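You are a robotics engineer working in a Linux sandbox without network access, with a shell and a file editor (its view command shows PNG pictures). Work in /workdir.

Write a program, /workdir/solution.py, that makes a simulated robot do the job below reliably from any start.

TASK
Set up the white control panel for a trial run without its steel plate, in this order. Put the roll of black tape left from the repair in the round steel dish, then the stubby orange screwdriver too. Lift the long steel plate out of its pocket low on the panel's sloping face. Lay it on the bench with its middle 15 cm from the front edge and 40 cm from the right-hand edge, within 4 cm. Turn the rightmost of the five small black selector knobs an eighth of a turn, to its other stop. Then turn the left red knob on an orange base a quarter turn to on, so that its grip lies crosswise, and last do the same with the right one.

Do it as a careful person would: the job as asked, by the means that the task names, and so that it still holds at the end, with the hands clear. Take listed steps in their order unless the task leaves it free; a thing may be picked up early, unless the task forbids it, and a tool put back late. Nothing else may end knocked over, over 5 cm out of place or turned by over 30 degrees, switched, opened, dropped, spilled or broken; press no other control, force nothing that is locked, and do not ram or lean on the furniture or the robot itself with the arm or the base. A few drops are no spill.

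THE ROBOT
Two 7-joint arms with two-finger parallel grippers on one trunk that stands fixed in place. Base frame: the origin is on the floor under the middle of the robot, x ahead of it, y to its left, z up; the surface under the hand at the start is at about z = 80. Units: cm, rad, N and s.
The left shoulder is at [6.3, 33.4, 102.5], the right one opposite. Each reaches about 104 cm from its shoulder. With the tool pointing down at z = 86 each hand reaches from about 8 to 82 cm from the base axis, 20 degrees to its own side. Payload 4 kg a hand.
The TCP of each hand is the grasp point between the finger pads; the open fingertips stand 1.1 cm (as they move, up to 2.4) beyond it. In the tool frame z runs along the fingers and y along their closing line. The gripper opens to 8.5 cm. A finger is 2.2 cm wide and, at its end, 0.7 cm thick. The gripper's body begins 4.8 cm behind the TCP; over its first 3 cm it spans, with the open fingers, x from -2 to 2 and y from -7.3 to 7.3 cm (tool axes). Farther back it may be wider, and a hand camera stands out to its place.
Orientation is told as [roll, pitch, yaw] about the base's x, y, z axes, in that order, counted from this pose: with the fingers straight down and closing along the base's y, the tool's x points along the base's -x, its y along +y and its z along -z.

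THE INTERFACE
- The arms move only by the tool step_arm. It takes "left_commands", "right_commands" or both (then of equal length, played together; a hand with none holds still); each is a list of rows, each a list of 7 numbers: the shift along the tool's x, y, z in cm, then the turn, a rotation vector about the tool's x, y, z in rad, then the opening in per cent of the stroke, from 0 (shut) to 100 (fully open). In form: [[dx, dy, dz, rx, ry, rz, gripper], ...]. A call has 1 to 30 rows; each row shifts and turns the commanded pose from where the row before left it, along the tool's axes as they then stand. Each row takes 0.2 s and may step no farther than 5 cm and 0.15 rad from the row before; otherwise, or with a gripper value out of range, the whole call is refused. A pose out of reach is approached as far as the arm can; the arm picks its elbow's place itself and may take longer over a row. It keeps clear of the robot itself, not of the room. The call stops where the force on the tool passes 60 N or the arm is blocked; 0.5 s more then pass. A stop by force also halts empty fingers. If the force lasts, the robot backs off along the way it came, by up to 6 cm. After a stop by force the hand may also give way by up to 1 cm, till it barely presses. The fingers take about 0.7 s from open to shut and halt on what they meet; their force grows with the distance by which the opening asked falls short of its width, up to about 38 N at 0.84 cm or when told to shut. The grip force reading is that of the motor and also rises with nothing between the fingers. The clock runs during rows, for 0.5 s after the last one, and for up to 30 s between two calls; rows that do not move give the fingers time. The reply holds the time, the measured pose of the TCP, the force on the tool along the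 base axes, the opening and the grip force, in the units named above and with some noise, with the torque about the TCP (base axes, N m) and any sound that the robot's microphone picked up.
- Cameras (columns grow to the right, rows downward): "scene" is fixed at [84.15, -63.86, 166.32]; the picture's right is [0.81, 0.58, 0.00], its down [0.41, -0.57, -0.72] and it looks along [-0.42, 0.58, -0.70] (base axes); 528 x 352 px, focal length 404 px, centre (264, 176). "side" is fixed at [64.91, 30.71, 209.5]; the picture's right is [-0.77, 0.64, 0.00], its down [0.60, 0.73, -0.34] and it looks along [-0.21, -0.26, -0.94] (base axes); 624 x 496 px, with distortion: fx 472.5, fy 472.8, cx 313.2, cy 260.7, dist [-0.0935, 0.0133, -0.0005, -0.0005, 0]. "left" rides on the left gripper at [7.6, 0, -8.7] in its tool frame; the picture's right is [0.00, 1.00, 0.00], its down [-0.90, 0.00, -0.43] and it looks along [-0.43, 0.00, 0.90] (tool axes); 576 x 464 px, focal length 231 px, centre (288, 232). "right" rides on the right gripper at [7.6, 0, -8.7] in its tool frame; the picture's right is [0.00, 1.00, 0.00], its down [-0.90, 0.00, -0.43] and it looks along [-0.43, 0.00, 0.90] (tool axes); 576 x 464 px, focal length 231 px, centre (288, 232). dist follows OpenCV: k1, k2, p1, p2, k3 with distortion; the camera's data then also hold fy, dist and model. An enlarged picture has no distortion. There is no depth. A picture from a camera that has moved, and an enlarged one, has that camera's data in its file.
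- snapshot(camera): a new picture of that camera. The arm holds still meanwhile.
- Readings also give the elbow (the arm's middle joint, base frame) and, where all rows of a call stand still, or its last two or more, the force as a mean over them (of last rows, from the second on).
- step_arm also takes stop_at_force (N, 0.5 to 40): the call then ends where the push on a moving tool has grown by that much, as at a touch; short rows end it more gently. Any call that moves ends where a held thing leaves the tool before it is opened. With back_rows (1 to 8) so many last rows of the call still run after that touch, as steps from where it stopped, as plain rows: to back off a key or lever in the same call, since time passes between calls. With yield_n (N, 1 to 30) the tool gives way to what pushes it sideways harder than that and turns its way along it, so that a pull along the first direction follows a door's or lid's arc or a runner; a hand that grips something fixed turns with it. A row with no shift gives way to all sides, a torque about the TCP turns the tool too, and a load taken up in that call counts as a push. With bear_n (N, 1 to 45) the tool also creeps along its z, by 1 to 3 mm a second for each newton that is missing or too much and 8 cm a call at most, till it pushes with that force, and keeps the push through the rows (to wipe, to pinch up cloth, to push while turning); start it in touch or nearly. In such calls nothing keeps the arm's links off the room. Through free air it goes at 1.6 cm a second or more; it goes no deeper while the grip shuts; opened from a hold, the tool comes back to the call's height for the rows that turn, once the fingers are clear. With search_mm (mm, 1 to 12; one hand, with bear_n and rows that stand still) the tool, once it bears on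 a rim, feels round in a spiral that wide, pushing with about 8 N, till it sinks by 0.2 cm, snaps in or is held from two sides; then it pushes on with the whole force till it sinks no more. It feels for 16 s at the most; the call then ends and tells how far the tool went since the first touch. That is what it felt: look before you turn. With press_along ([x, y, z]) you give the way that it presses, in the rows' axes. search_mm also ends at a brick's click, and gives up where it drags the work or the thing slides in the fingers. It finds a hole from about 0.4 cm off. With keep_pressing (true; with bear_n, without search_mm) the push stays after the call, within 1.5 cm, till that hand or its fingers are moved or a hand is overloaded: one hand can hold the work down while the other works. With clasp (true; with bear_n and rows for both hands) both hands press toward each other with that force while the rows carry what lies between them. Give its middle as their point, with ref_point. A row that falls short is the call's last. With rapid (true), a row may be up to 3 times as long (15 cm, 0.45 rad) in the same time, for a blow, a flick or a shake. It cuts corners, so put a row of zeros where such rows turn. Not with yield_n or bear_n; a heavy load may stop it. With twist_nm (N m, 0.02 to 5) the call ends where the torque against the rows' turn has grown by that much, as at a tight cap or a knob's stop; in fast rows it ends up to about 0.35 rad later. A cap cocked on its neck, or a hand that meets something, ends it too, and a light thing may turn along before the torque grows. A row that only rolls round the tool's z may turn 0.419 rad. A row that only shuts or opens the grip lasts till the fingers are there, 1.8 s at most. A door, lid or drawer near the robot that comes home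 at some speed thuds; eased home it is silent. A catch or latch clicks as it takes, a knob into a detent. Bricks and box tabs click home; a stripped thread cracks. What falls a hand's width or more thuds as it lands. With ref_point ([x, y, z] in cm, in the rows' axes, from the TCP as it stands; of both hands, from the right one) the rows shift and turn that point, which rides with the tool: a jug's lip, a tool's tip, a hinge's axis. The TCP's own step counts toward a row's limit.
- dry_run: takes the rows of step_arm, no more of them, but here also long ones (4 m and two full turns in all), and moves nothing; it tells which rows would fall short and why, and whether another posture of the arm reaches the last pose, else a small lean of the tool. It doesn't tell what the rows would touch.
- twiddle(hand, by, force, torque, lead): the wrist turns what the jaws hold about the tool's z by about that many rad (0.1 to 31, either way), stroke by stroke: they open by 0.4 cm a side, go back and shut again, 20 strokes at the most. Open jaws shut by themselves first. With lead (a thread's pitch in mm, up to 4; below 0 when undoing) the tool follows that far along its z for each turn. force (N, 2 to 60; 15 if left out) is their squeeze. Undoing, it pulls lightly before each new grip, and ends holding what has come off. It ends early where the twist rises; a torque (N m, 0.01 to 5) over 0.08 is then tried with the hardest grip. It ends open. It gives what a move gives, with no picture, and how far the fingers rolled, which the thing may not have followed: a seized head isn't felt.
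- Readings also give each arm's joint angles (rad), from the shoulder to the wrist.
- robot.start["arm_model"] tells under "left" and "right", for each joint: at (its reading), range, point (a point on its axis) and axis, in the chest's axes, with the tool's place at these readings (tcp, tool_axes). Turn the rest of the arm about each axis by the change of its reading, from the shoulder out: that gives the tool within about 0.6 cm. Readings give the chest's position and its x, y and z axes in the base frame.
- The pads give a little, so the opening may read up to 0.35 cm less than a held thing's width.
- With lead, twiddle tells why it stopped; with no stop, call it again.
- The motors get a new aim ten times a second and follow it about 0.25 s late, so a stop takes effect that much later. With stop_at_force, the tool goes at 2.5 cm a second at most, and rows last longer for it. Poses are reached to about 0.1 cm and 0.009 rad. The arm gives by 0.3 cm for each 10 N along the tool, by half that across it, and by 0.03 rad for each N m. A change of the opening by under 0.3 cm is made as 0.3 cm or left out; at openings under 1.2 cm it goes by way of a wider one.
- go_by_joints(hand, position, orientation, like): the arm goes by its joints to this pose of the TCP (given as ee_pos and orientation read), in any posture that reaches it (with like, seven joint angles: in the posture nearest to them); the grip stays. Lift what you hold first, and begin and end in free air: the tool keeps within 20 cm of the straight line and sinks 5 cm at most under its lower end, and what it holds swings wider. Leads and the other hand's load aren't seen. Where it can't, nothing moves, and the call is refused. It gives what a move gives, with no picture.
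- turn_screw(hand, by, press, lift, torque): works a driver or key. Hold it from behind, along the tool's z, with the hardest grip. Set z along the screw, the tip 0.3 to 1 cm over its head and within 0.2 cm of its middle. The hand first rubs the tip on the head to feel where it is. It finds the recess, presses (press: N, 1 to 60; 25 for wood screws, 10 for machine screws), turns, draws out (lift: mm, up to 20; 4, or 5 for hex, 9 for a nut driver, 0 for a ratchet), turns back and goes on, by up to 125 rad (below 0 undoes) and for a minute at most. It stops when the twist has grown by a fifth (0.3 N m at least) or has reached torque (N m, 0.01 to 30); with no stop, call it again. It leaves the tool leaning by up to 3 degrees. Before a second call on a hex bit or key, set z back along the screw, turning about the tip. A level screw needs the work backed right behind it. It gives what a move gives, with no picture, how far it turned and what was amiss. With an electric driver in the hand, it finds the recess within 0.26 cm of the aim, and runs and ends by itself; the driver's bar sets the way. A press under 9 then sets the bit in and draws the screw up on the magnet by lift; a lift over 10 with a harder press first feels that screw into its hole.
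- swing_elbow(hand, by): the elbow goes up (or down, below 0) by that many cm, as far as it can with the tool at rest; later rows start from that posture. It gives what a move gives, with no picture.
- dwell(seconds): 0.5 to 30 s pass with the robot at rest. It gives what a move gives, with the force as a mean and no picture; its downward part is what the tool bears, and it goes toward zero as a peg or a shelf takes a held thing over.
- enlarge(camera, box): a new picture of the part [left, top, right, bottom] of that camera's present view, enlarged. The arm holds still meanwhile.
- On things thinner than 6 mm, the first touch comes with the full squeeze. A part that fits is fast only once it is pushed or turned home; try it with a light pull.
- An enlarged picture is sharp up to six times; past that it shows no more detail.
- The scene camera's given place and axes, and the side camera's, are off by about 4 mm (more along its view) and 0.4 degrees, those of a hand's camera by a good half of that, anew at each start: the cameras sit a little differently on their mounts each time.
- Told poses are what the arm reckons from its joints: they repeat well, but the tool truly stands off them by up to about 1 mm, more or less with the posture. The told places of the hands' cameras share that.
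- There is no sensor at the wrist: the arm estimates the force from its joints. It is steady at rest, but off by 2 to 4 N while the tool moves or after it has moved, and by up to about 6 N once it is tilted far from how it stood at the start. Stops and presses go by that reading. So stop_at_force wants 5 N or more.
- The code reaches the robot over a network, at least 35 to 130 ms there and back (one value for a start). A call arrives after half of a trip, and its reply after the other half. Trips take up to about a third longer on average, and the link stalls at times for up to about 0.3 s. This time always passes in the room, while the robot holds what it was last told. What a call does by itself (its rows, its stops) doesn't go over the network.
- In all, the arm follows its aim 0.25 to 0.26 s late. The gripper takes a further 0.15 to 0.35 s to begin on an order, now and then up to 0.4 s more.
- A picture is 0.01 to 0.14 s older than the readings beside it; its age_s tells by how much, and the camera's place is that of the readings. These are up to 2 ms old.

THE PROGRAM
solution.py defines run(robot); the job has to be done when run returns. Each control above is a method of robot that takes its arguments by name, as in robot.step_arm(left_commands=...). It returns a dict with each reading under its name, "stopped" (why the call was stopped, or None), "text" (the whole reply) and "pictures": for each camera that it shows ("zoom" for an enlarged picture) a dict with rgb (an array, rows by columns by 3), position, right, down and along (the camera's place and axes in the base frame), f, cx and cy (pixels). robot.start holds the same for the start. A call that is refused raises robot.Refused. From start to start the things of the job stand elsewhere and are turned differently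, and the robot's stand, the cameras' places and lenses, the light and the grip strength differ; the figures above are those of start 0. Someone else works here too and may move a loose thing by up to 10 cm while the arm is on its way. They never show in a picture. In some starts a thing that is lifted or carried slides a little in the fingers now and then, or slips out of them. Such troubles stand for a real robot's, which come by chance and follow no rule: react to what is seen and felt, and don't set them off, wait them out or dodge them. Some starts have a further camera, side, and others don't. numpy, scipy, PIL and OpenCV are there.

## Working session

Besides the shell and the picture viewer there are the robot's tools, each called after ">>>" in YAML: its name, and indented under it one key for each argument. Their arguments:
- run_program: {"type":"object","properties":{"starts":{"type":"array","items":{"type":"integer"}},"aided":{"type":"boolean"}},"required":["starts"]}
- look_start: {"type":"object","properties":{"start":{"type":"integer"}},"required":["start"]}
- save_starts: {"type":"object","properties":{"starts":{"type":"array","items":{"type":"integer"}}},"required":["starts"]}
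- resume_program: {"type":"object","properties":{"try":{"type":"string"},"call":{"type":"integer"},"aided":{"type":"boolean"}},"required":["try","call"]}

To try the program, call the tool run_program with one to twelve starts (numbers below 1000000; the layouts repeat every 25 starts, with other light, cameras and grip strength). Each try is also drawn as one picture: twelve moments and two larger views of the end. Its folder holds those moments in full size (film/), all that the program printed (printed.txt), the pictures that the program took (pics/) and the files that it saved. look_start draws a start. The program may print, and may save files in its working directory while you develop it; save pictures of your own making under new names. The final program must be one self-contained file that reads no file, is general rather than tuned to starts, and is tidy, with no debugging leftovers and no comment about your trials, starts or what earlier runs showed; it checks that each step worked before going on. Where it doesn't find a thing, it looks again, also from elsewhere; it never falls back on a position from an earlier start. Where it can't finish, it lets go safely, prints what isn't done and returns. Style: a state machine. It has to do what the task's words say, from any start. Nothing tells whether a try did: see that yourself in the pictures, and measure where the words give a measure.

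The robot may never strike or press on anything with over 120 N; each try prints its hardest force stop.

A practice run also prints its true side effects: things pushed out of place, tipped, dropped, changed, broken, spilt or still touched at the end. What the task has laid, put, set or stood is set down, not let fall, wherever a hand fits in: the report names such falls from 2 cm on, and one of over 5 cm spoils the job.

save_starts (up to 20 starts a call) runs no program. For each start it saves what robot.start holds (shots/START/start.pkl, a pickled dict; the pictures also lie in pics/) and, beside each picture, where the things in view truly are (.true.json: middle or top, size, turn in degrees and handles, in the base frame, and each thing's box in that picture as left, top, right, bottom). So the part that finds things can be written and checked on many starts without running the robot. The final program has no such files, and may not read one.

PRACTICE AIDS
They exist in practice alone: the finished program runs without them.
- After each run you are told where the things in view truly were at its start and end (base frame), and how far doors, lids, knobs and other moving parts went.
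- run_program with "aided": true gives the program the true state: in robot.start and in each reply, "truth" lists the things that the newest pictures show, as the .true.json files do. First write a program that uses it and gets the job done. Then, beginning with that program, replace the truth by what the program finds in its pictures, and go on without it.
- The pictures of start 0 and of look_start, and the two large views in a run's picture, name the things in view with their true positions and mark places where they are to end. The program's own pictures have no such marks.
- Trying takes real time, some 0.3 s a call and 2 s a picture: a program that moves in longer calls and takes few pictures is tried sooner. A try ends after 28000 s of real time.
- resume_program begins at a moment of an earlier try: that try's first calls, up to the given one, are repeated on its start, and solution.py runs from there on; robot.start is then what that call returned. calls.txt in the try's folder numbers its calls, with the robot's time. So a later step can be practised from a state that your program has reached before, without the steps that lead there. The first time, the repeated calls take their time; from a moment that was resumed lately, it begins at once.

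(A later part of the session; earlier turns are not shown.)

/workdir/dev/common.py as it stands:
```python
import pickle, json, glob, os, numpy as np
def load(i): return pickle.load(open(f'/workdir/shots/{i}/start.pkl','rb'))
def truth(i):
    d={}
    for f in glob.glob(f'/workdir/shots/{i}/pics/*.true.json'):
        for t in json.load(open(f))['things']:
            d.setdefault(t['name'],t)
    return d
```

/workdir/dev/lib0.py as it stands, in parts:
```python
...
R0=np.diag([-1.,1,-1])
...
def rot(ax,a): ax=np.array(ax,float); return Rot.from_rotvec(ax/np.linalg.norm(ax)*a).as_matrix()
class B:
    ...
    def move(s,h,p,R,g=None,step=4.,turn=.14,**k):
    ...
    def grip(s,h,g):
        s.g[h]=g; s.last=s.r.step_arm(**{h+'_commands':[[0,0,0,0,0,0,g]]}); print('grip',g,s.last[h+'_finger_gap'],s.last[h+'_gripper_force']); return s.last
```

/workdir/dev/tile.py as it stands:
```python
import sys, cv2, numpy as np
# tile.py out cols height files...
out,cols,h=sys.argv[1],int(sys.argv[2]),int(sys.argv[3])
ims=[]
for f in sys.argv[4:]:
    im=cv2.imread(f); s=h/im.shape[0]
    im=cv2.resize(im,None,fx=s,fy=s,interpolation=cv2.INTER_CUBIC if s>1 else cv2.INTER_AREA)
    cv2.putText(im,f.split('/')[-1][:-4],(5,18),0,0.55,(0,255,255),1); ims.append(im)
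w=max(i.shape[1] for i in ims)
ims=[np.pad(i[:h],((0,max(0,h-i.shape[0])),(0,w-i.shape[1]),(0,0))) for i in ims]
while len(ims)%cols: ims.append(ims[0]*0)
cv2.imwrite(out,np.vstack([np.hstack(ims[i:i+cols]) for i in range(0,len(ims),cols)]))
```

View /tmp/m1.png

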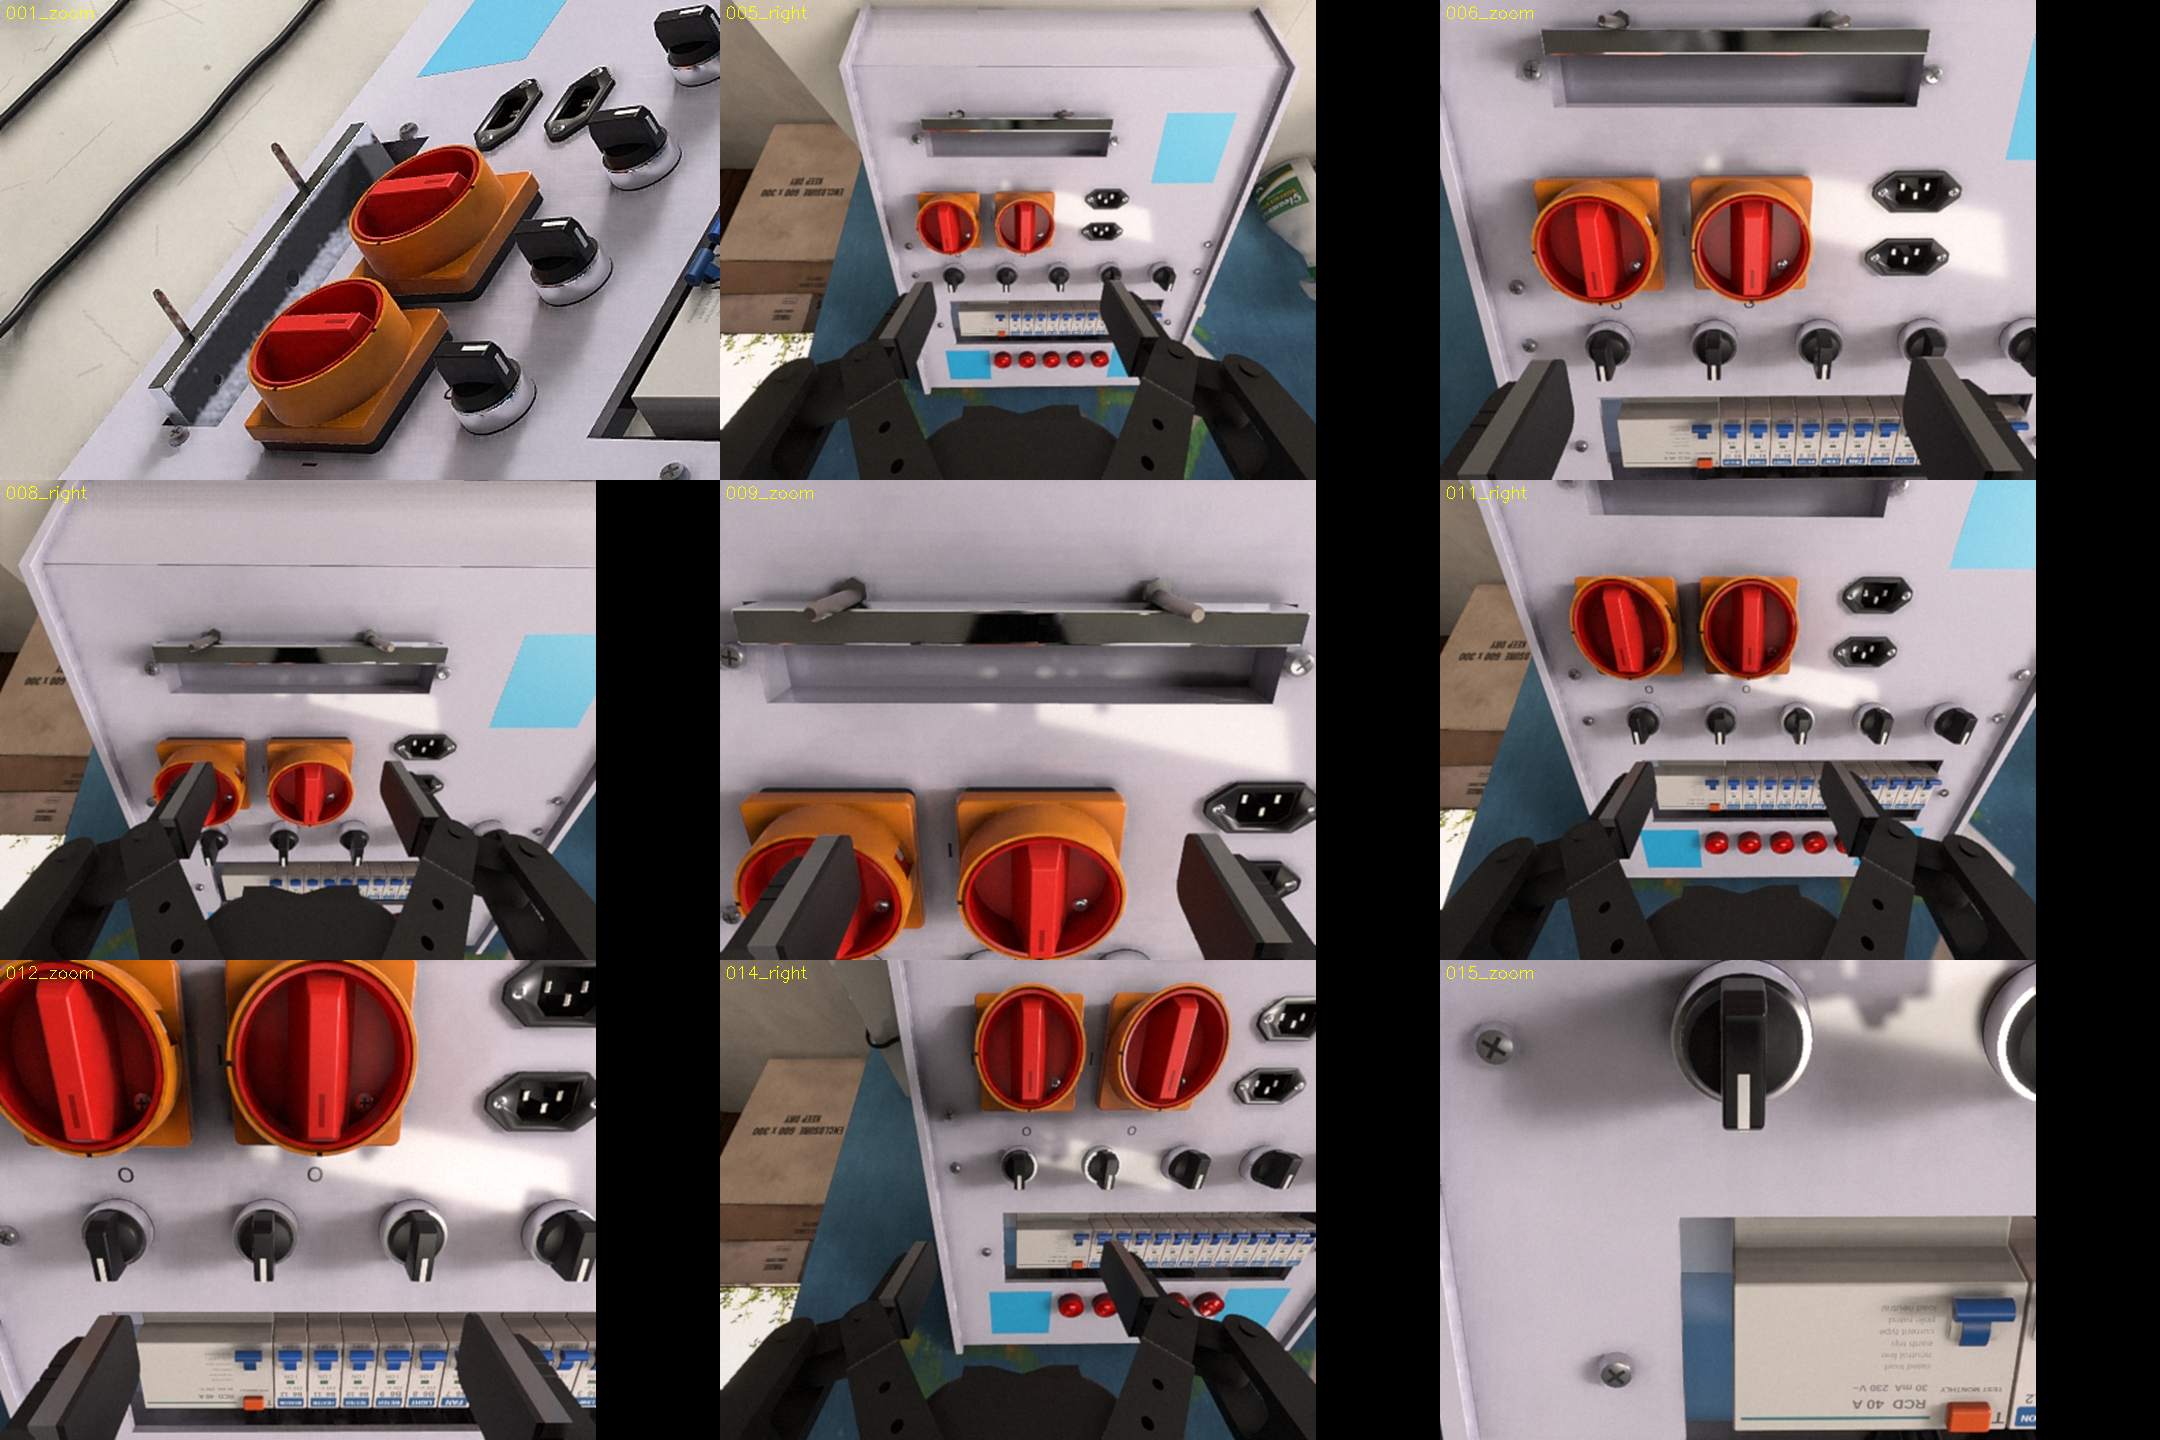

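```bash
cd /workdir/dev; cat > geo.py <<'E'
import json, cv2, numpy as np
def pic(path):
    d=json.load(open(path[:-4]+'.json')); d={k:(np.array(v) if isinstance(v,list) else v) for k,v in d.items()}
    d['rgb']=cv2.imread(path)[:,:,::-1].copy(); return d
def ray(c,u,v):
    d=c['along']+c['right']*(u-c['cx'])/c['f']+c['down']*(v-c['cy'])/c['f']; return d/np.linalg.norm(d)
def proj(c,P):
    d=np.asarray(P,float)-c['position']; z=d@c['along']
    return np.stack([c['cx']+c['f']*(d@c['right'])/z,c['cy']+c['f']*(d@c['down'])/z],-1)
def tri(obs):
    A=np.zeros((3,3));b=np.zeros(3)
    for c,u,v in obs:
        d=ray(c,u,v);M=np.eye(3)-np.outer(d,d);A+=M;b+=M@c['position']
    return np.linalg.solve(A,b)
a=np.radians(44)
U=np.array([np.cos(a),0,np.sin(a)]);N=np.array([-np.sin(a),0,np.cos(a)]);Y=np.array([0,1.,0])
def pan(P): return np.array([P@U,P@Y,P@N])
def rect(c,n,u0,u1,y0,y1,s):
    us=np.arange(u1,u0,-1/s); ys=np.arange(y1,y0,-1/s)
    P=us[:,None,None]*U+ys[None,:,None]*Y+n*N
    m=proj(c,P).astype(np.float32)-0.5
    return cv2.remap(c['rgb'],m[...,0],m[...,1],cv2.INTER_CUBIC)
E
python3 -c "
from geo import *
P='../runs/003_start0/pics/'
import glob
for f in sorted(glob.glob(P+'*zoom.png')): c=pic(f); print(f,c['rgb'].shape,c['f'],c['cx'],c['cy'],pan(c['position']))
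fs=['005_right','006_zoom','008_right','009_zoom','011_right','012_zoom','014_right']
cs=[pic(P+f+'.png') for f in fs]
sift=cv2.SIFT_create(contrastThreshold=0.01)
kd=[sift.detectAndCompute(cv2.cvtColor(c['rgb'],cv2.COLOR_RGB2GRAY),None) for c in cs]
pts=[]
for i in range(len(cs)):
  for j in range(i):
    if np.linalg.norm(cs[i]['position']-cs[j]['position'])<5: continue
    for m,n in cv2.BFMatcher().knnMatch(kd[i][1],kd[j][1],k=2):
        if m.distance<0.8*n.distance:
            p,q=np.array(kd[i][0][m.queryIdx].pt)+.5,np.array(kd[j][0][m.trainIdx].pt)+.5
            try: X=tri([(cs[i],*p),(cs[j],*q)])
            except: continue
            if np.linalg.norm(proj(cs[i],X)-p)<1.5*cs[i]['f']/231 and 18<X@N<30: pts.append(pan(X))
pts=np.array(pts); pts=pts[np.lexsort((pts[:,1],np.round(pts[:,0])))]
for p in pts: print(np.round(p,2))
"
```

```text
../runs/003_start0/pics/001_zoom.png (352, 528, 3) 1422.8 31.7 -84.5 [176.06802437 -63.86        61.18509372]
../runs/003_start0/pics/006_zoom.png (464, 576, 3) 466.4 288.0 266.3 [110.11268206 -15.1         48.65475774]
../runs/003_start0/pics/009_zoom.png (464, 576, 3) 449.9 288.0 265.1 [107.09725641 -15.12        38.67990394]
../runs/003_start0/pics/012_zoom.png (464, 576, 3) 449.9 288.0 265.1 [118.12718626 -14.97        41.66592934]
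../runs/003_start0/pics/015_zoom.png (464, 576, 3) 894.0 288.0 201.1 [121.47088592 -23.25        41.342398  ]
[107.06 -13.44  20.34]
[107.16  -8.48  20.54]
[109.   -11.13  22.87]
[108.6  -10.49  22.21]
[110.19  -6.36  24.03]
[110.58 -22.39  20.79]
[111.38  -4.31  21.85]
[111.94 -25.07  20.72]
[111.98 -24.48  20.08]
[112.32  -5.22  22.04]
[112.32  -5.21  22.01]
[112.92 -24.75  21.93]
[112.92 -24.75  21.93]
[113.04 -24.64  21.56]
[112.83 -24.37  21.96]
[114.77 -18.45  21.83]
[1.1536e+02 1.0000e-02 2.2180e+01]
[1.1537e+02 3.0000e-02 2.2250e+01]
[115.21   0.29  22.18]
[115.21   0.29  22.18]
[115.31   0.51  21.79]
[116.46 -12.01  22.11]
[115.92   1.1   22.05]
[116.8  -29.28  23.3 ]
[116.65 -23.5   25.55]
[117.36 -19.64  22.35]
[117.21 -19.63  22.83]
[117.12 -19.6   23.14]
[116.77 -15.82  24.06]
[117.4  -15.7   25.04]
[116.71 -15.48  24.08]
[116.71 -15.48  24.08]
[116.67 -15.03  23.61]
[117.22 -14.64  25.78]
[117.43 -13.1   25.25]
[116.83 -11.84  23.1 ]
[116.74 -11.78  23.35]
[117.45  -7.55  21.96]
[117.48  -7.55  21.91]
[117.15  -7.19  21.42]
[117.19  -5.95  25.01]
[117.09  -5.94  22.59]
[117.2   -5.94  25.  ]
[117.44  -4.87  22.63]
[117.42  -4.42  22.35]
[117.4   -4.41  22.26]
[117.25  -4.24  21.95]
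[117.34  -4.21  21.75]
[117.31  -4.1   21.81]
[117.36  -4.04  21.97]
[117.39  -2.73  22.37]
[118.31 -29.99  22.63]
[118.28 -29.89  22.71]
[118.28 -29.88  22.82]
[117.94 -25.64  23.2 ]
[118.21 -16.56  24.89]
[118.23 -14.03  25.54]
[118.18 -14.02  25.49]
[117.88 -13.69  25.51]
[117.77 -13.5   25.48]
[117.5   -7.77  22.37]
[117.81  -7.65  21.97]
[117.7   -7.27  22.12]
[118.29  -6.23  22.39]
[118.11  -5.8   22.59]
[117.65  -5.42  21.68]
[118.12  -5.35  21.97]
[117.75  -5.03  22.43]
[117.99  -4.93  22.31]
[117.76  -4.8   22.06]
[117.76  -4.8   22.06]
[117.74  -4.66  21.78]
[117.65  -4.54  22.1 ]
[117.62  -2.96  22.21]
[117.58  -2.92  22.25]
[117.79  -2.75  22.54]
[118.2   -2.66  22.29]
[119.24 -22.43  24.78]
[118.83 -19.99  23.39]
[118.56 -19.33  23.34]
[119.3  -19.26  24.02]
[119.87 -25.3   25.29]
[119.61 -22.76  23.9 ]
[119.6  -19.63  24.34]
[119.59 -19.56  24.3 ]
[119.58 -17.31  25.32]
[119.59 -17.29  25.29]
[119.84 -16.47  28.38]
[120.36  -3.41  22.12]
[121.35 -25.65  23.95]
[120.91 -22.58  25.64]
[120.82 -22.51  25.91]
[120.79 -22.49  25.88]
[120.81 -22.49  25.76]
[120.85 -22.47  25.81]
[120.89 -22.33  25.74]
[121.26 -22.23  25.32]
[121.13 -22.07  26.07]
[120.77 -21.87  26.27]
[120.81 -14.18  25.81]
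[120.72 -14.16  25.87]
[121.1  -12.31  23.84]
[121.1  -12.31  23.84]
[121.17 -12.25  23.68]
[121.39 -12.11  23.75]
[120.6  -11.92  26.07]
[120.75 -11.67  25.2 ]
[121.28  -7.62  22.16]
[120.61  -6.58  22.9 ]
[120.65  -6.45  22.58]
[120.75  -5.09  22.37]
[121.43  -4.59  21.89]
[120.92  -4.43  21.05]
[121.33  -3.8   21.59]
[121.32  -2.72  22.42]
[121.32  -2.72  22.42]
[121.34  -2.64  22.29]
[121.34  -2.64  22.29]
[121.23  -2.52  22.35]
[121.39  -2.4   21.94]
[122.   -22.87  25.6 ]
[121.8  -22.61  24.29]
[121.67 -22.5   25.85]
[121.65 -22.48  25.88]
[121.57 -22.45  25.57]
[122.12 -22.32  25.83]
[122.1  -22.08  25.67]
[122.06 -22.05  25.74]
[122.36 -21.    25.08]
[121.62 -20.31  23.33]
[122.47 -15.74  22.45]
[121.56 -15.27  25.78]
[121.93 -14.46  25.64]
[121.85 -14.46  25.79]
[121.94 -14.45  25.58]
[121.87 -14.45  25.73]
[121.65 -14.23  25.74]
[121.53 -14.2   25.95]
[121.59 -14.19  25.67]
[121.6  -14.16  25.81]
[121.64 -14.14  25.58]
[122.38 -14.13  25.8 ]
[122.36 -14.12  25.89]
[122.44 -14.12  25.69]
[122.42 -14.11  25.79]
[121.74 -13.83  26.1 ]
[121.85 -13.83  25.87]
[121.97 -11.45  24.06]
[121.51 -11.4   25.17]
[122.46 -11.24  23.17]
[122.15  -6.65  22.5 ]
[122.11  -6.64  22.42]
[122.18  -6.6   22.18]
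[122.39  -5.99  22.27]
[122.02  -5.6   22.45]
[122.06  -5.43  22.07]
[121.71  -4.91  22.29]
[123.5  -28.65  22.18]
[123.47 -28.58  22.28]
[122.89 -22.52  25.29]
[122.79 -22.49  25.52]
[122.79 -22.49  25.52]
[122.83 -22.47  25.33]
[122.59 -22.43  25.47]
[122.59 -22.42  25.47]
[122.58 -22.41  25.51]
[122.57 -22.4   25.51]
[122.66  -6.74  22.12]
[124.12 -30.09  22.26]
[123.52 -29.2   22.06]
[123.94 -28.6   22.44]
[123.75 -28.15  23.07]
[124.7  -22.52  22.06]
[124.7  -22.52  22.06]
[124.71 -22.51  22.1 ]
[124.71 -22.51  22.1 ]
[124.99 -22.47  22.65]
[126.09 -29.89  22.54]
[126.42 -22.73  22.99]
[126.05 -22.32  22.97]
[125.61 -16.34  22.53]
[126.29 -15.79  23.24]
[126.18 -15.72  23.47]
[125.66 -10.31  21.98]
[125.73  -9.62  22.16]
[125.84  -9.36  22.11]
[126.49  -2.75  22.12]
[126.37   1.34  22.47]
[125.99   1.93  22.75]
[126.98 -28.42  22.42]
[126.94 -28.37  22.44]
[127.44 -23.16  24.56]
[127.12 -22.32  23.  ]
[126.58 -16.59  24.63]
[126.81 -16.55  23.86]
[126.95 -16.55  23.65]
[126.8  -16.55  23.87]
[127.32 -16.38  25.19]
[127.32 -16.38  25.19]
[126.76 -15.88  23.27]
[126.67 -10.08  23.98]
[126.7  -10.08  23.91]
[126.87 -10.    23.71]
[126.9   -9.99  23.63]
[127.16  -9.88  25.41]
[127.25  -9.87  23.17]
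[127.47  -9.77  25.01]
[126.78  -4.05  22.41]
[126.8    2.77  22.29]
[127.49   3.34  22.71]
[127.14   3.78  24.71]
[126.73   8.86  21.87]
[128.33 -28.44  21.96]
[128.45 -24.88  22.9 ]
[128.41 -23.44  24.69]
[128.41 -23.44  24.69]
[128.33 -23.36  24.79]
[128.38 -23.35  24.8 ]
[127.62 -23.15  24.8 ]
[127.52 -23.1   24.92]
[127.62 -23.07  24.93]
[127.56 -23.07  24.96]
[128.44 -23.    23.  ]
[128.19 -16.66  24.94]
[127.52 -16.4   24.93]
[127.52 -16.4   24.93]
[128.29 -16.14  24.8 ]
[128.17 -16.13  24.95]
[128.17 -16.13  24.95]
[128.08 -15.79  23.  ]
[127.96 -15.78  23.16]
[128.05 -10.09  25.01]
[128.05 -10.09  25.01]
[127.75 -10.08  23.72]
[128.16 -10.06  24.88]
[128.41  -9.35  24.56]
[128.42  -9.34  24.56]
[127.6   -3.86  22.96]
[127.61  -2.9   24.59]
[127.81   3.95  22.11]
[128.6  -23.53  24.47]
[128.6  -23.53  24.47]
[129.17 -22.69  22.88]
[128.76 -22.65  24.13]
[129.03 -22.57  23.04]
[128.72 -22.49  23.38]
[129.11 -19.21  22.62]
[129.47 -17.8   23.68]
[128.67 -15.87  23.26]
[128.67 -15.87  23.26]
[128.68 -15.87  23.25]
[128.68 -15.87  23.25]
[129.49 -11.16  23.5 ]
[128.52 -10.39  23.65]
[128.56 -10.39  23.56]
[128.62 -10.38  23.49]
[130.39 -17.86  22.44]
[130.39 -17.86  22.44]
[129.97 -15.13  23.02]
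[129.76 -15.07  23.35]
[129.88 -11.07  23.  ]
[131.36 -16.06  23.02]
[133.07 -17.29  24.28]
[133.07 -17.29  24.28]
[133.37 -14.78  24.42]
[132.54 -14.05  25.15]
[132.54 -14.05  25.15]
[133.02 -13.11  24.39]
[133.49 -12.34  22.98]
[133.2  -11.57  24.41]
[132.97 -10.56  23.94]
[134.13 -22.78  22.78]
[133.99 -22.78  22.86]
[133.79 -22.74  23.1 ]
[133.79 -22.74  23.1 ]
[133.95 -22.72  22.89]
[133.87 -22.71  23.04]
[134.39 -19.67  22.79]
[133.78 -18.64  23.26]
[133.76 -18.39  22.66]
[134.1  -18.03  23.23]
[134.1  -18.03  23.23]
[133.72 -17.84  23.37]
[134.37 -17.52  22.84]
[134.46 -17.48  22.78]
[134.48 -17.48  22.65]
[134.48 -17.48  22.65]
[133.94 -17.44  23.28]
[133.71 -17.35  23.61]
[134.47 -17.03  22.45]
[133.94 -16.94  23.67]
[133.98 -16.84  23.37]
[134.09 -16.65  23.16]
[133.89 -16.58  23.88]
[134.25 -15.31  23.48]
[134.12  -9.77  23.81]
[134.68 -18.21  23.14]
[134.62 -17.5   22.56]
[135.3  -17.48  22.39]
[134.53 -17.45  22.61]
[135.07 -17.45  22.64]
[135.07 -17.45  22.64]
[135.07 -17.45  22.64]
[135.27 -17.41  22.86]
[135.19 -12.57  24.73]
[135.34 -11.98  24.29]
[135.82 -26.1   22.41]
[136.34 -18.76  22.55]
[136.48 -18.72  22.36]
[136.37 -12.1   24.06]
[136.37 -11.69  22.34]
[135.55 -11.27  24.14]
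[135.55 -11.27  24.14]
[136.01 -10.78  23.92]
[136.3  -10.38  26.69]
[135.54  -8.48  22.5 ]
[136.25  -7.28  23.37]
[137.47 -23.12  23.01]
[136.77 -22.69  23.17]
[137.43 -19.85  22.09]
[137.16 -19.44  22.36]
[136.81 -19.41  22.71]
[136.99 -19.37  22.51]
[137.   -17.7   22.87]
[137.19 -17.01  22.69]
[137.4  -17.    22.47]
[136.72 -16.    22.97]
[136.72 -16.    22.97]
[136.67 -15.9   23.32]
[137.43  -7.53  22.51]
[137.12   4.    22.34]
[136.72   4.27  22.38]
[137.07   4.45  22.4 ]
[138.37 -23.37  22.15]
[138.24 -23.34  22.26]
[137.7  -23.12  22.74]
[137.72 -23.12  22.72]
[137.69 -20.3   22.11]
[137.71 -19.53  21.85]
[137.74 -19.49  22.24]
[137.56 -17.43  22.88]
[137.72 -17.37  22.77]
[138.28 -16.99  22.07]
[137.55 -16.64  22.83]
[138.01 -16.09  22.49]
[137.53  -6.65  22.78]
[137.55   2.52  22.28]
[137.94   3.54  22.37]
[137.67   5.25  22.21]
[137.67   5.25  22.21]
[138.67 -23.54  22.73]
[138.67 -23.54  22.73]
[141.36 -23.8   22.89]
[142.5  -25.56  22.4 ]
[142.5  -25.56  22.4 ]
[142.05 -19.61  22.04]
[142.34 -17.    21.4 ]
[142.3   -4.89  21.67]
[142.85 -19.58  22.06]
[143.67 -17.59  22.32]
[146.27 -18.95  21.98]
[147.47 -25.64  22.28]
[147.19 -25.61  22.55]
[147.48 -19.99  22.43]
[147.9  -25.78  22.05]
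[147.9  -25.78  22.05]
[147.78 -25.76  22.2 ]
[148.45 -19.86  21.79]
[150.74 -30.39  22.83]
[159.58 -44.75  27.28]
```

```bash
cd /workdir/dev; python3 -c "
from geo import *
P='../runs/003_start0/pics/'
def g(f,n,u0,u1,y0,y1,s):
    im=rect(pic(P+f+'.png'),n,u0,u1,y0,y1,s)[:,:,::-1].copy()
    for u in range(u0,u1+1):
        r=int((u1-u)*s); cv2.line(im,(0,r),(12,r),(0,255,0),1); cv2.putText(im,str(u),(14,r+4),0,0.4,(0,255,255),1)
        for y in range(y0,y1+1): cv2.circle(im,(int((y1-y)*s),r),1,(0,255,0),-1)
    for y in range(y0,y1+1): cv2.putText(im,str(y),(int((y1-y)*s)-10,12),0,0.4,(0,255,255),1)
    cv2.putText(im,f+' n=%.1f'%n,(50,35),0,0.6,(255,255,0),2)
    return im
a=g('012_zoom',25.8,115,130,-27,-9,44); b=g('015_zoom',24.9,122,137,-32,-14,44)
c=g('009_zoom',23.9,104,119,-24,-6,44); d=g('009_zoom',22.0,104,119,-24,-6,44)
cv2.imwrite('/tmp/m1.png',np.vstack([np.hstack([a,b]),np.hstack([c,d])]))
"
```

```text
(no output)
```

View /tmp/m1.png

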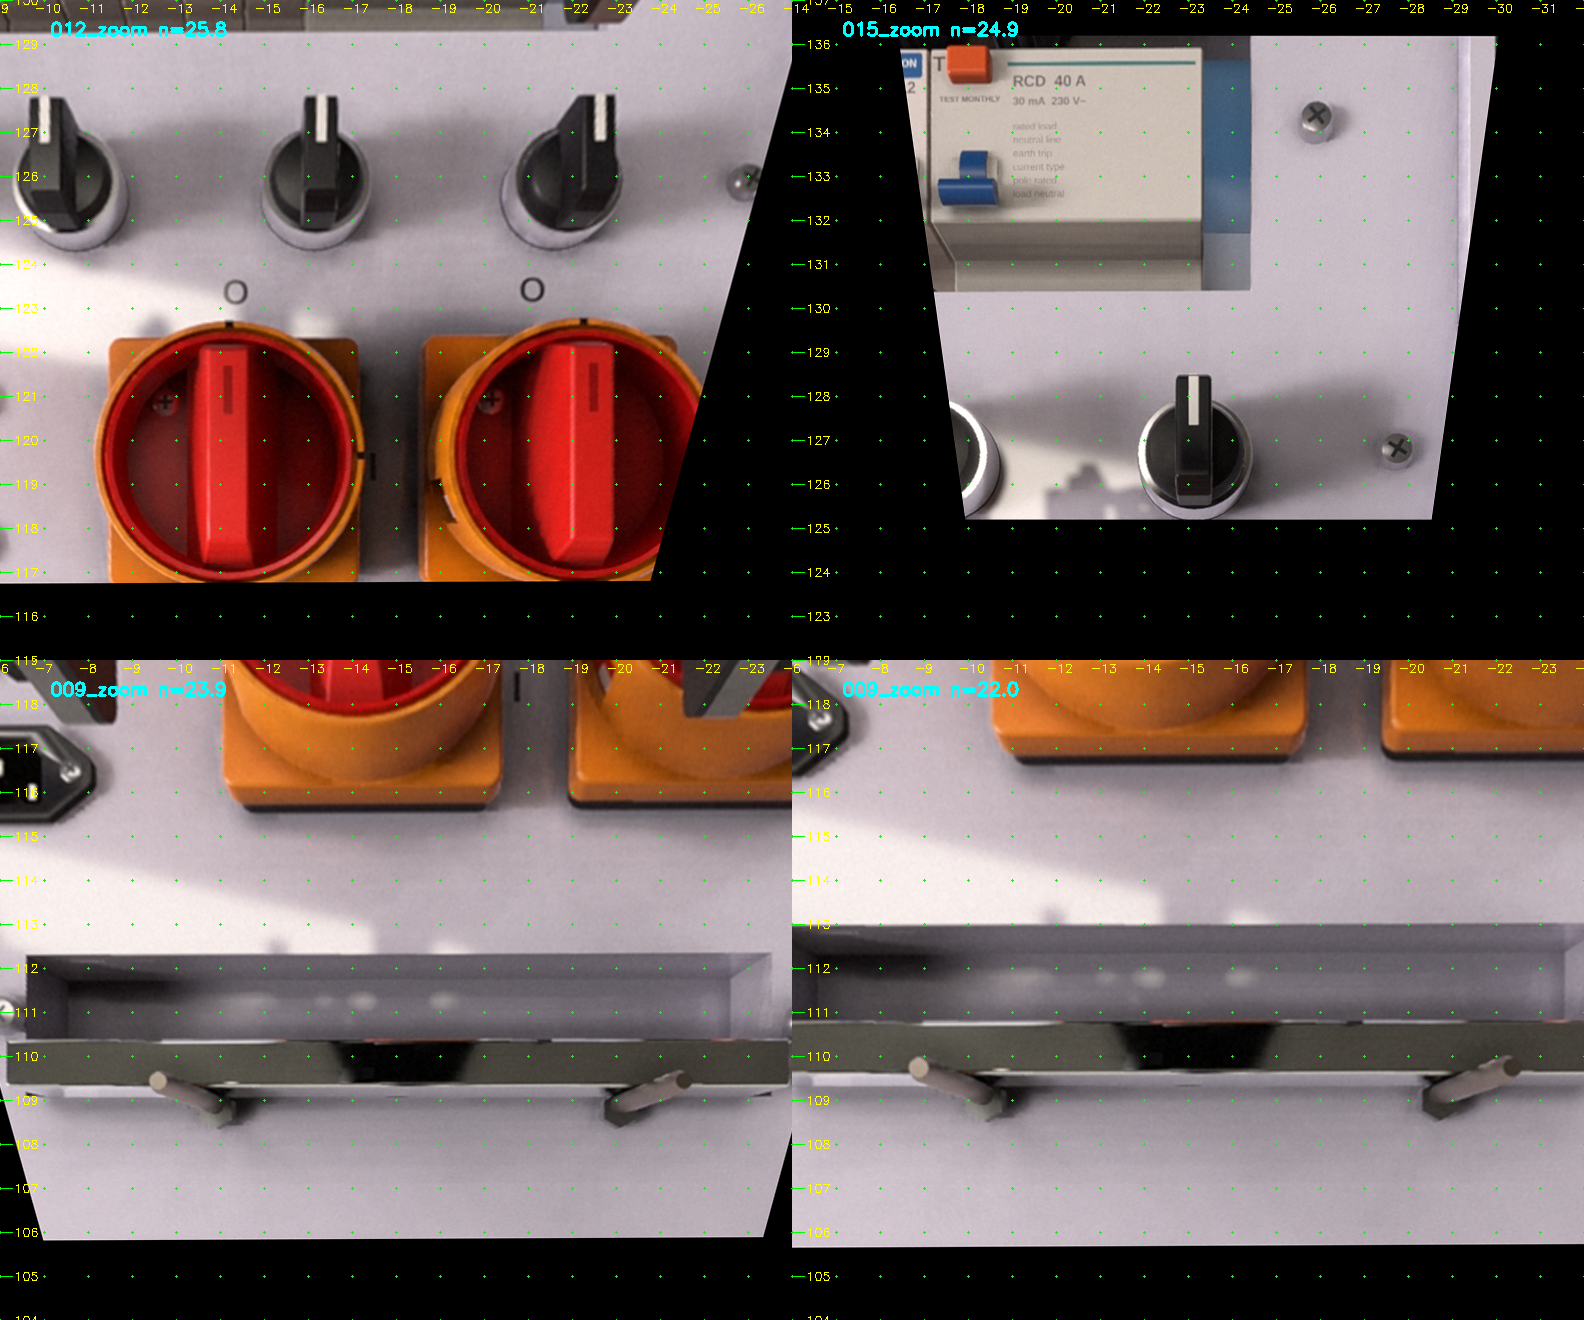

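```bash
cd /workdir; python3 - <<'E'
import sys; sys.path.insert(0,'dev')
from common import *
for i in range(25):
    s=load(i); print(i,[(c,p['f'],p['cx'],p['cy'],p['rgb'].shape[:2],'dist' in p) for c,p in s['pictures'].items()], s['right_joint angles'])
E
cat dev/lib0.py > solution.py; cat >> solution.py <<'E'
def run(robot):
    b=B(robot)
    T={t['name']:t for t in robot.start['truth']}
    pl=np.array(T['steel armature plate']['centre'])
    dish=np.array(T['steel parts dish']['centre']); sd=np.array(T['stubby screwdriver']['centre']); tp=np.array(T['insulating tape']['centre'])
    Z=lambda a: rot([0,0,1],a)@R0
    # dish views
    b.move('right',dish+[0,0,14],Z(0)); robot.snapshot(camera='right')
    b.move('right',dish+[7,0,14],Z(0)); robot.snapshot(camera='right')
    b.move('right',dish+[7,10,14],Z(0)); robot.snapshot(camera='right')
    for k in range(4):
        b.last=robot.step_arm(right_commands=[[0,0,0,0,0,0,100]]); print(b.last['right_ee_pos'],b.last['right_orientation'])
    for d in (0.1,0.1,-0.1,-0.1,0.3,-0.3):
        b.last=robot.step_arm(right_commands=[[d,0,0,0,0,0,100]]); print(d,b.last['right_ee_pos'],b.last['right_orientation'])
    b.move('left',sd+[3,0,10],Z(0)); robot.snapshot(camera='left')
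    b.move('left',sd+[3,6,10],Z(0)); robot.snapshot(camera='left')
    b.move('left',tp+[3,0,10],Z(0)); robot.snapshot(camera='left')
    b.move('left',[35,20,100],Z(0))
    # look at right gripper from the left camera
    b.move('right',[36,-12,100],Z(-np.pi/2))
    R=rot([1,0,0],-np.radians(64.5))@Z(-np.pi/2+np.pi)
    print(R)
    b.move('left',[36,14,104],Z(np.pi/2))
    b.move('left',[36,8,108],R)
    for g in (100,75,40,27,13,0):
        b.grip('right',g); print(b.last['right_ee_pos']); robot.snapshot(camera='left')
E
```

```text
0 [('scene', 404.2, 264.0, 176.0, (352, 528), False), ('right', 231.2, 288.0, 232.0, (464, 576), False), ('left', 231.2, 288.0, 232.0, (464, 576), False), ('side', 472.5, 313.2, 260.7, (496, 624), True)] [1.552, -0.157, 0.911, 1.241, 0.134, 1.995, 2.55]
1 [('scene', 429.4, 264.0, 176.0, (352, 528), False), ('right', 231.2, 288.0, 232.0, (464, 576), False), ('left', 231.2, 288.0, 232.0, (464, 576), False), ('side', 541.3, 313.2, 260.7, (496, 624), True)] [0.819, -0.03, 0.344, 1.26, 0.01, 1.909, 2.669]
2 [('scene', 428.5, 264.0, 176.0, (352, 528), False), ('right', 231.2, 288.0, 232.0, (464, 576), False), ('left', 231.2, 288.0, 232.0, (464, 576), False), ('side', 490.2, 313.2, 260.7, (496, 624), True)] [0.559, 0.014, 0.049, 1.351, 0.002, 1.778, 2.63]
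3 [('scene', 406.2, 264.0, 176.0, (352, 528), False), ('right', 231.2, 288.0, 232.0, (464, 576), False), ('left', 231.2, 288.0, 232.0, (464, 576), False), ('side', 444.0, 313.2, 260.7, (496, 624), True)] [0.756, -0.021, 0.269, 1.316, 0.007, 1.847, 2.658]
4 [('scene', 386.3, 264.0, 176.0, (352, 528), False), ('right', 231.2, 288.0, 232.0, (464, 576), False), ('left', 231.2, 288.0, 232.0, (464, 576), False), ('side', 415.4, 313.2, 260.7, (496, 624), True)] [-1.299, 0.377, -1.944, 1.407, 0.367, 1.859, 2.58]
5 [('scene', 344.6, 264.0, 176.0, (352, 528), False), ('right', 231.2, 288.0, 232.0, (464, 576), False), ('left', 231.2, 288.0, 232.0, (464, 576), False), ('side', 453.5, 313.2, 260.7, (496, 624), True)] [1.672, -0.164, 1.0, 1.265, 0.148, 1.962, 2.519]
6 [('scene', 417.8, 264.0, 176.0, (352, 528), False), ('right', 231.2, 288.0, 232.0, (464, 576), False), ('left', 231.2, 288.0, 232.0, (464, 576), False), ('side', 519.7, 313.2, 260.7, (496, 624), True)] [1.665, -0.185, 0.97, 1.292, 0.164, 1.95, 2.498]
7 [('scene', 382.8, 264.0, 176.0, (352, 528), False), ('right', 231.2, 288.0, 232.0, (464, 576), False), ('left', 231.2, 288.0, 232.0, (464, 576), False), ('side', 467.2, 313.2, 260.7, (496, 624), True)] [0.576, 0.103, -0.016, 1.253, 0.003, 1.784, 2.552]
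8 [('scene', 383.9, 264.0, 176.0, (352, 528), False), ('right', 231.2, 288.0, 232.0, (464, 576), False), ('left', 231.2, 288.0, 232.0, (464, 576), False), ('side', 466.3, 313.2, 260.7, (496, 624), True)] [0.579, -0.003, 0.094, 1.276, 0.005, 1.873, 2.662]
9 [('scene', 419.5, 264.0, 176.0, (352, 528), False), ('right', 231.2, 288.0, 232.0, (464, 576), False), ('left', 231.2, 288.0, 232.0, (464, 576), False), ('side', 543.9, 313.2, 260.7, (496, 624), True)] [0.522, 0.028, -0.002, 1.335, 0.0, 1.777, 2.618]
10 [('scene', 371.4, 264.0, 176.0, (352, 528), False), ('right', 231.2, 288.0, 232.0, (464, 576), False), ('left', 231.2, 288.0, 232.0, (464, 576), False), ('side', 516.6, 313.2, 260.7, (496, 624), True)] [1.682, -0.143, 1.031, 1.272, 0.131, 1.937, 2.534]
11 [('scene', 483.6, 264.0, 176.0, (352, 528), False), ('right', 231.2, 288.0, 232.0, (464, 576), False), ('left', 231.2, 288.0, 232.0, (464, 576), False), ('side', 487.3, 313.2, 260.7, (496, 624), True)] [0.538, 0.127, -0.068, 1.162, 0.009, 1.854, 2.538]
12 [('scene', 346.9, 264.0, 176.0, (352, 528), False), ('right', 231.2, 288.0, 232.0, (464, 576), False), ('left', 231.2, 288.0, 232.0, (464, 576), False), ('side', 437.0, 313.2, 260.7, (496, 624), True)] [0.536, 0.087, -0.028, 1.192, 0.002, 1.862, 2.578]
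13 [('scene', 331.6, 264.0, 176.0, (352, 528), False), ('right', 231.2, 288.0, 232.0, (464, 576), False), ('left', 231.2, 288.0, 232.0, (464, 576), False), ('side', 566.6, 313.2, 260.7, (496, 624), True)] [0.522, 0.101, -0.072, 1.257, 0.007, 1.785, 2.55]
14 [('scene', 405.7, 264.0, 176.0, (352, 528), False), ('right', 231.2, 288.0, 232.0, (464, 576), False), ('left', 231.2, 288.0, 232.0, (464, 576), False), ('side', 534.7, 313.2, 260.7, (496, 624), True)] [-1.201, 0.414, -1.932, 1.393, 0.405, 1.876, 2.51]
15 [('scene', 420.2, 264.0, 176.0, (352, 528), False), ('right', 231.2, 288.0, 232.0, (464, 576), False), ('left', 231.2, 288.0, 232.0, (464, 576), False), ('side', 486.6, 313.2, 260.7, (496, 624), True)] [1.693, -0.187, 0.986, 1.244, 0.169, 1.995, 2.498]
16 [('scene', 425.9, 264.0, 176.0, (352, 528), False), ('right', 231.2, 288.0, 232.0, (464, 576), False), ('left', 231.2, 288.0, 232.0, (464, 576), False), ('side', 507.2, 313.2, 260.7, (496, 624), True)] [0.627, -0.017, 0.159, 1.244, 0.002, 1.915, 2.674]
17 [('scene', 304.5, 264.0, 176.0, (352, 528), False), ('right', 231.2, 288.0, 232.0, (464, 576), False), ('left', 231.2, 288.0, 232.0, (464, 576), False), ('side', 451.9, 313.2, 260.7, (496, 624), True)] [-1.241, -0.206, -0.901, 1.454, -0.166, 1.812, -2.833]
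18 [('scene', 403.1, 264.0, 176.0, (352, 528), False), ('right', 231.2, 288.0, 232.0, (464, 576), False), ('left', 231.2, 288.0, 232.0, (464, 576), False), ('side', 468.9, 313.2, 260.7, (496, 624), True)] [-1.246, -0.202, -0.911, 1.452, -0.166, 1.812, -2.836]
19 [('scene', 382.7, 264.0, 176.0, (352, 528), False), ('right', 231.2, 288.0, 232.0, (464, 576), False), ('left', 231.2, 288.0, 232.0, (464, 576), False), ('side', 470.9, 313.2, 260.7, (496, 624), True)] [0.574, 0.096, -0.007, 1.26, -0.002, 1.782, 2.56]
20 [('scene', 401.3, 264.0, 176.0, (352, 528), False), ('right', 231.2, 288.0, 232.0, (464, 576), False), ('left', 231.2, 288.0, 232.0, (464, 576), False), ('side', 484.2, 313.2, 260.7, (496, 624), True)] [-1.283, 0.34, -1.885, 1.393, 0.337, 1.841, 2.615]
21 [('scene', 320.1, 264.0, 176.0, (352, 528), False), ('right', 231.2, 288.0, 232.0, (464, 576), False), ('left', 231.2, 288.0, 232.0, (464, 576), False), ('side', 477.3, 313.2, 260.7, (496, 624), True)] [0.571, -0.009, 0.093, 1.276, 0.0, 1.874, 2.662]
22 [('scene', 279.3, 264.0, 176.0, (352, 528), False), ('right', 231.2, 288.0, 232.0, (464, 576), False), ('left', 231.2, 288.0, 232.0, (464, 576), False), ('side', 470.3, 313.2, 260.7, (496, 624), True)] [0.698, -0.063, 0.227, 1.424, 0.014, 1.778, 2.672]
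23 [('scene', 418.6, 264.0, 176.0, (352, 528), False), ('right', 231.2, 288.0, 232.0, (464, 576), False), ('left', 231.2, 288.0, 232.0, (464, 576), False), ('side', 467.8, 313.2, 260.7, (496, 624), True)] [0.592, 0.119, -0.012, 1.232, 0.002, 1.787, 2.538]
24 [('scene', 412.5, 264.0, 176.0, (352, 528), False), ('right', 231.2, 288.0, 232.0, (464, 576), False), ('left', 231.2, 288.0, 232.0, (464, 576), False), ('side', 467.1, 313.2, 260.7, (496, 624), True)] [0.534, -0.052, 0.073, 1.415, 0.003, 1.778, 2.679]
```

>>> run_program:
  starts: [0]
  aided: true

```text
start 0: the program ran to its end; ended at 35 s after 38 calls; force stops 0; side effects: none; picture: runs/004_start0/film.png
truly, at the start (base frame, cm): insulating tape middle [16.2, 22.2, 80.9], turned -2.0 degrees; steel parts dish middle [27.5, -29.3, 82.1], turned 139.0 degrees; stubby screwdriver middle [31.3, 9.3, 81.6], turned 174.0 degrees; steel armature plate middle [63.6, -15.1, 92.0], turned -90.0 degrees; bench front strip top [27.0, 12.0, 80.0], turned -90.0 degrees; fifth selector knob middle [75.0, -23.2, 105.3], turned to 0.0 degrees (shut 0.0, open 45.0); left isolator knob middle [69.0, -14.3, 100.6], turned to 0.0 degrees (shut 0.0, open 90.0); right isolator knob middle [69.1, -22.6, 100.6], turned to 0.0 degrees (shut 0.0, open 90.0); first selector knob middle [75.0, 3.6, 105.3], turned to 0.0 degrees (shut 0.0, open 45.0); mains lead middle [46.9, 11.6, 80.5]; second selector knob middle [75.0, -3.1, 105.3], turned to 0.0 degrees (shut 0.0, open 45.0); third selector knob middle [75.0, -9.8, 105.3], turned to 0.0 degrees (shut 0.0, open 45.0); mains lead connector middle [42.8, 24.4, 81.0], turned 0.0 degrees; first breaker switch middle [80.2, 4.4, 109.5], turned to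 -0.0 degrees (shut 0.0, open 76.0); second breaker switch middle [80.2, 2.6, 109.5], turned to -0.0 degrees (shut 0.0, open 76.0); third breaker switch middle [80.2, 0.8, 109.5], turned to -0.0 degrees (shut 0.0, open 76.0)
truly, at the end (base frame, cm): insulating tape middle [16.2, 22.2, 80.9], turned -2.0 degrees; steel parts dish middle [27.5, -29.3, 82.1], turned 139.0 degrees; stubby screwdriver middle [31.3, 9.3, 81.6], turned 174.0 degrees; steel armature plate middle [63.6, -15.1, 92.0], turned -90.0 degrees; bench front strip top [27.0, 12.0, 80.0], turned -90.0 degrees; fifth selector knob middle [75.0, -23.2, 105.3], turned to 0.0 degrees (shut 0.0, open 45.0); left isolator knob middle [69.0, -14.3, 100.6], turned to 0.0 degrees (shut 0.0, open 90.0); right isolator knob middle [69.1, -22.6, 100.6], turned to 0.0 degrees (shut 0.0, open 90.0); mains lead middle [46.9, 11.6, 80.5]; mains lead connector middle [42.8, 24.4, 81.0], turned 0.0 degrees; first selector knob middle [75.0, 3.6, 105.3], turned to 0.0 degrees (shut 0.0, open 45.0); third selector knob middle [75.0, -9.8, 105.3], turned to 0.0 degrees (shut 0.0, open 45.0); fourth selector knob middle [75.0, -16.5, 105.3], turned to 0.0 degrees (shut 0.0, open 45.0); second selector knob middle [75.0, -3.1, 105.3], turned to 0.0 degrees (shut 0.0, open 45.0); supply changeover knob middle [71.0, -32.1, 90.5], turned to -45.0 degrees (shut -45.0, open 45.0); first breaker switch middle [80.2, 4.4, 109.5], turned to -0.0 degrees (shut 0.0, open 76.0)
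truly, parts that move: fifth selector knob turns from 0 (shut) to 45 (open) degrees: 0 at the start, 0 to 0 on the way, 0 at the end; left isolator knob turns from 0 (shut) to 90 (open) degrees: 0 at the start, 0 to 0 on the way, 0 at the end; right isolator knob turns from 0 (shut) to 90 (open) degrees: 0 at the start, 0 to 0 on the way, 0 at the end; first selector knob turns from 0 (shut) to 45 (open) degrees: 0 at the start, 0 to 0 on the way, 0 at the end; second selector knob turns from 0 (shut) to 45 (open) degrees: 0 at the start, 0 to 0 on the way, 0 at the end; third selector knob turns from 0 (shut) to 45 (open) degrees: 0 at the start, 0 to 0 on the way, 0 at the end; first breaker switch turns from 0 (shut) to 76 (open) degrees: -0 at the start, -0 to -0 on the way, -0 at the end; second breaker switch turns from 0 (shut) to 76 (open) degrees: -0 at the start, -0 to -0 on the way, -0 at the end
29.3  96.1] err [-0.08  0.02  0.04] [ 0.    -0.003  0.   ] stop None F [-0.9, 0.5, 0.7] q [1.508, -0.335, 1.056, 2.281, 0.333, 1.058, 2.494] gap 8.51
move right [ 34.5 -29.3  96.1] err [ 0.07  0.02 -0.09] [ 0.002 -0.003 -0.   ] stop None F [1.6, -0.8, -1.0] q [1.958, -0.321, 1.595, 2.124, 0.37, 1.045, 2.587] gap 8.51
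move right [ 34.5 -19.3  96.1] err [-0.05  0.04  0.  ] [-0.003  0.005 -0.002] stop None F [-0.3, -0.6, -0.4] q [2.457, -0.312, 1.798, 2.054, 0.361, 1.042, 2.302] gap 8.51
[34.45, -19.31, 96.09] [0.002, -0.007, -0.002]
[34.45, -19.31, 96.09] [0.002, -0.007, -0.002]
[34.45, -19.31, 96.09] [0.002, -0.007, -0.002]
[34.45, -19.31, 96.09] [0.002, -0.007, -0.002]
0.1 [34.45, -19.31, 96.09] [0.002, -0.007, -0.002]
0.1 [34.28, -19.27, 96.11] [0.002, -0.007, -0.002]
-0.1 [34.42, -19.31, 96.1] [0.002, -0.005, -0.002]
-0.1 [34.54, -19.33, 96.13] [0.002, -0.005, -0.002]
0.3 [34.24, -19.31, 96.09] [0.002, -0.007, -0.002]
-0.3 [34.55, -19.31, 96.12] [0.002, -0.005, -0.002]
move left [34.3  9.3 91.6] err [0.03 0.   0.  ] [0. 0. 0.] stop None F [0.1, 2.9, 0.6] q [0.654, 0.309, -0.049, 1.953, 0.021, 0.88, 2.428] gap 8.51
move left [34.3 15.3 91.6] err [-0.04  0.05  0.02] [-0.004  0.     0.   ] stop None F [1.2, 4.0, -0.9] q [0.522, 0.236, -0.037, 2.061, 0.009, 0.843, 2.578] gap 8.51
move left [19.2 22.2 90.9] err [ 0.03 -0.01 -0.04] [0.005 0.004 0.   ] stop None F [1.9, 3.0, -2.3] q [0.555, -0.113, -0.119, 2.48, -0.01, 0.775, 2.478] gap 8.51
move left [ 35  20 100] err [ 0.03 -0.02  0.03] [ 0.002 -0.002 -0.   ] stop None F [-1.2, 3.7, -1.7] q [0.442, 0.082, 0.028, 1.93, -0.003, 1.133, 2.728] gap 8.51
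move right [ 36 -12 100] err [-0.04  0.1   0.  ] [-0.002  0.003 -0.003] stop None F [-1.3, 0.4, -2.2] q [2.85, -0.319, 2.039, 1.826, 0.309, 1.189, 0.656] gap 8.51
[[-2.22044605e-16 -1.00000000e+00  0.00000000e+00]
 [-4.30511097e-01  9.55926664e-17 -9.02585284e-01]
 [ 9.02585284e-01 -2.00414193e-16 -4.30511097e-01]]
move left [ 36  14 104] err [-0.01 -0.01 -0.09] [ 0.002 -0.002  0.005] stop None F [-0.4, 1.6, -2.6] q [0.607, 0.129, 0.056, 1.744, -0.009, 1.271, 1.016] gap 8.51
move left [ 36   8 108] err [0.01 0.04 0.08] [ 0.003  0.004 -0.003] stop None F [0.0, 1.8, -2.7] q [0.208, 0.194, 0.36, 2.176, -1.199, 1.401, 2.367] gap 8.51
grip 100 8.51 0.2
[35.96, -11.92, 99.98]
grip 75 6.44 0.1
[35.96, -11.93, 99.99]
grip 40 3.4 0.0
[35.96, -11.93, 99.98]
grip 27 2.32 0.0
[35.96, -11.93, 99.98]
grip 13 1.12 0.1
[35.96, -11.92, 99.98]
grip 0 0.0 29.0
[35.96, -11.93, 99.98]
```

```bash
cd /workdir/dev; P=../runs/004_start0/pics; ls $P | tr '\n' ' '; python3 tile.py /tmp/m1.png 4 400 $(ls $P/*.png | grep -v /000)
```

```text
000_left.json 000_left.png 000_right.json 000_right.png 000_scene.json 000_scene.png 000_side.json 000_side.png 002_right.json 002_right.png 004_right.json 004_right.png 006_right.json 006_right.png 020_left.json 020_left.png 022_left.json 022_left.png 025_left.json 025_left.png 032_left.json 032_left.png 034_left.json 034_left.png 037_left.json 037_left.png 039_left.json 039_left.png 041_left.json 041_left.png 043_left.json 043_left.png 
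```

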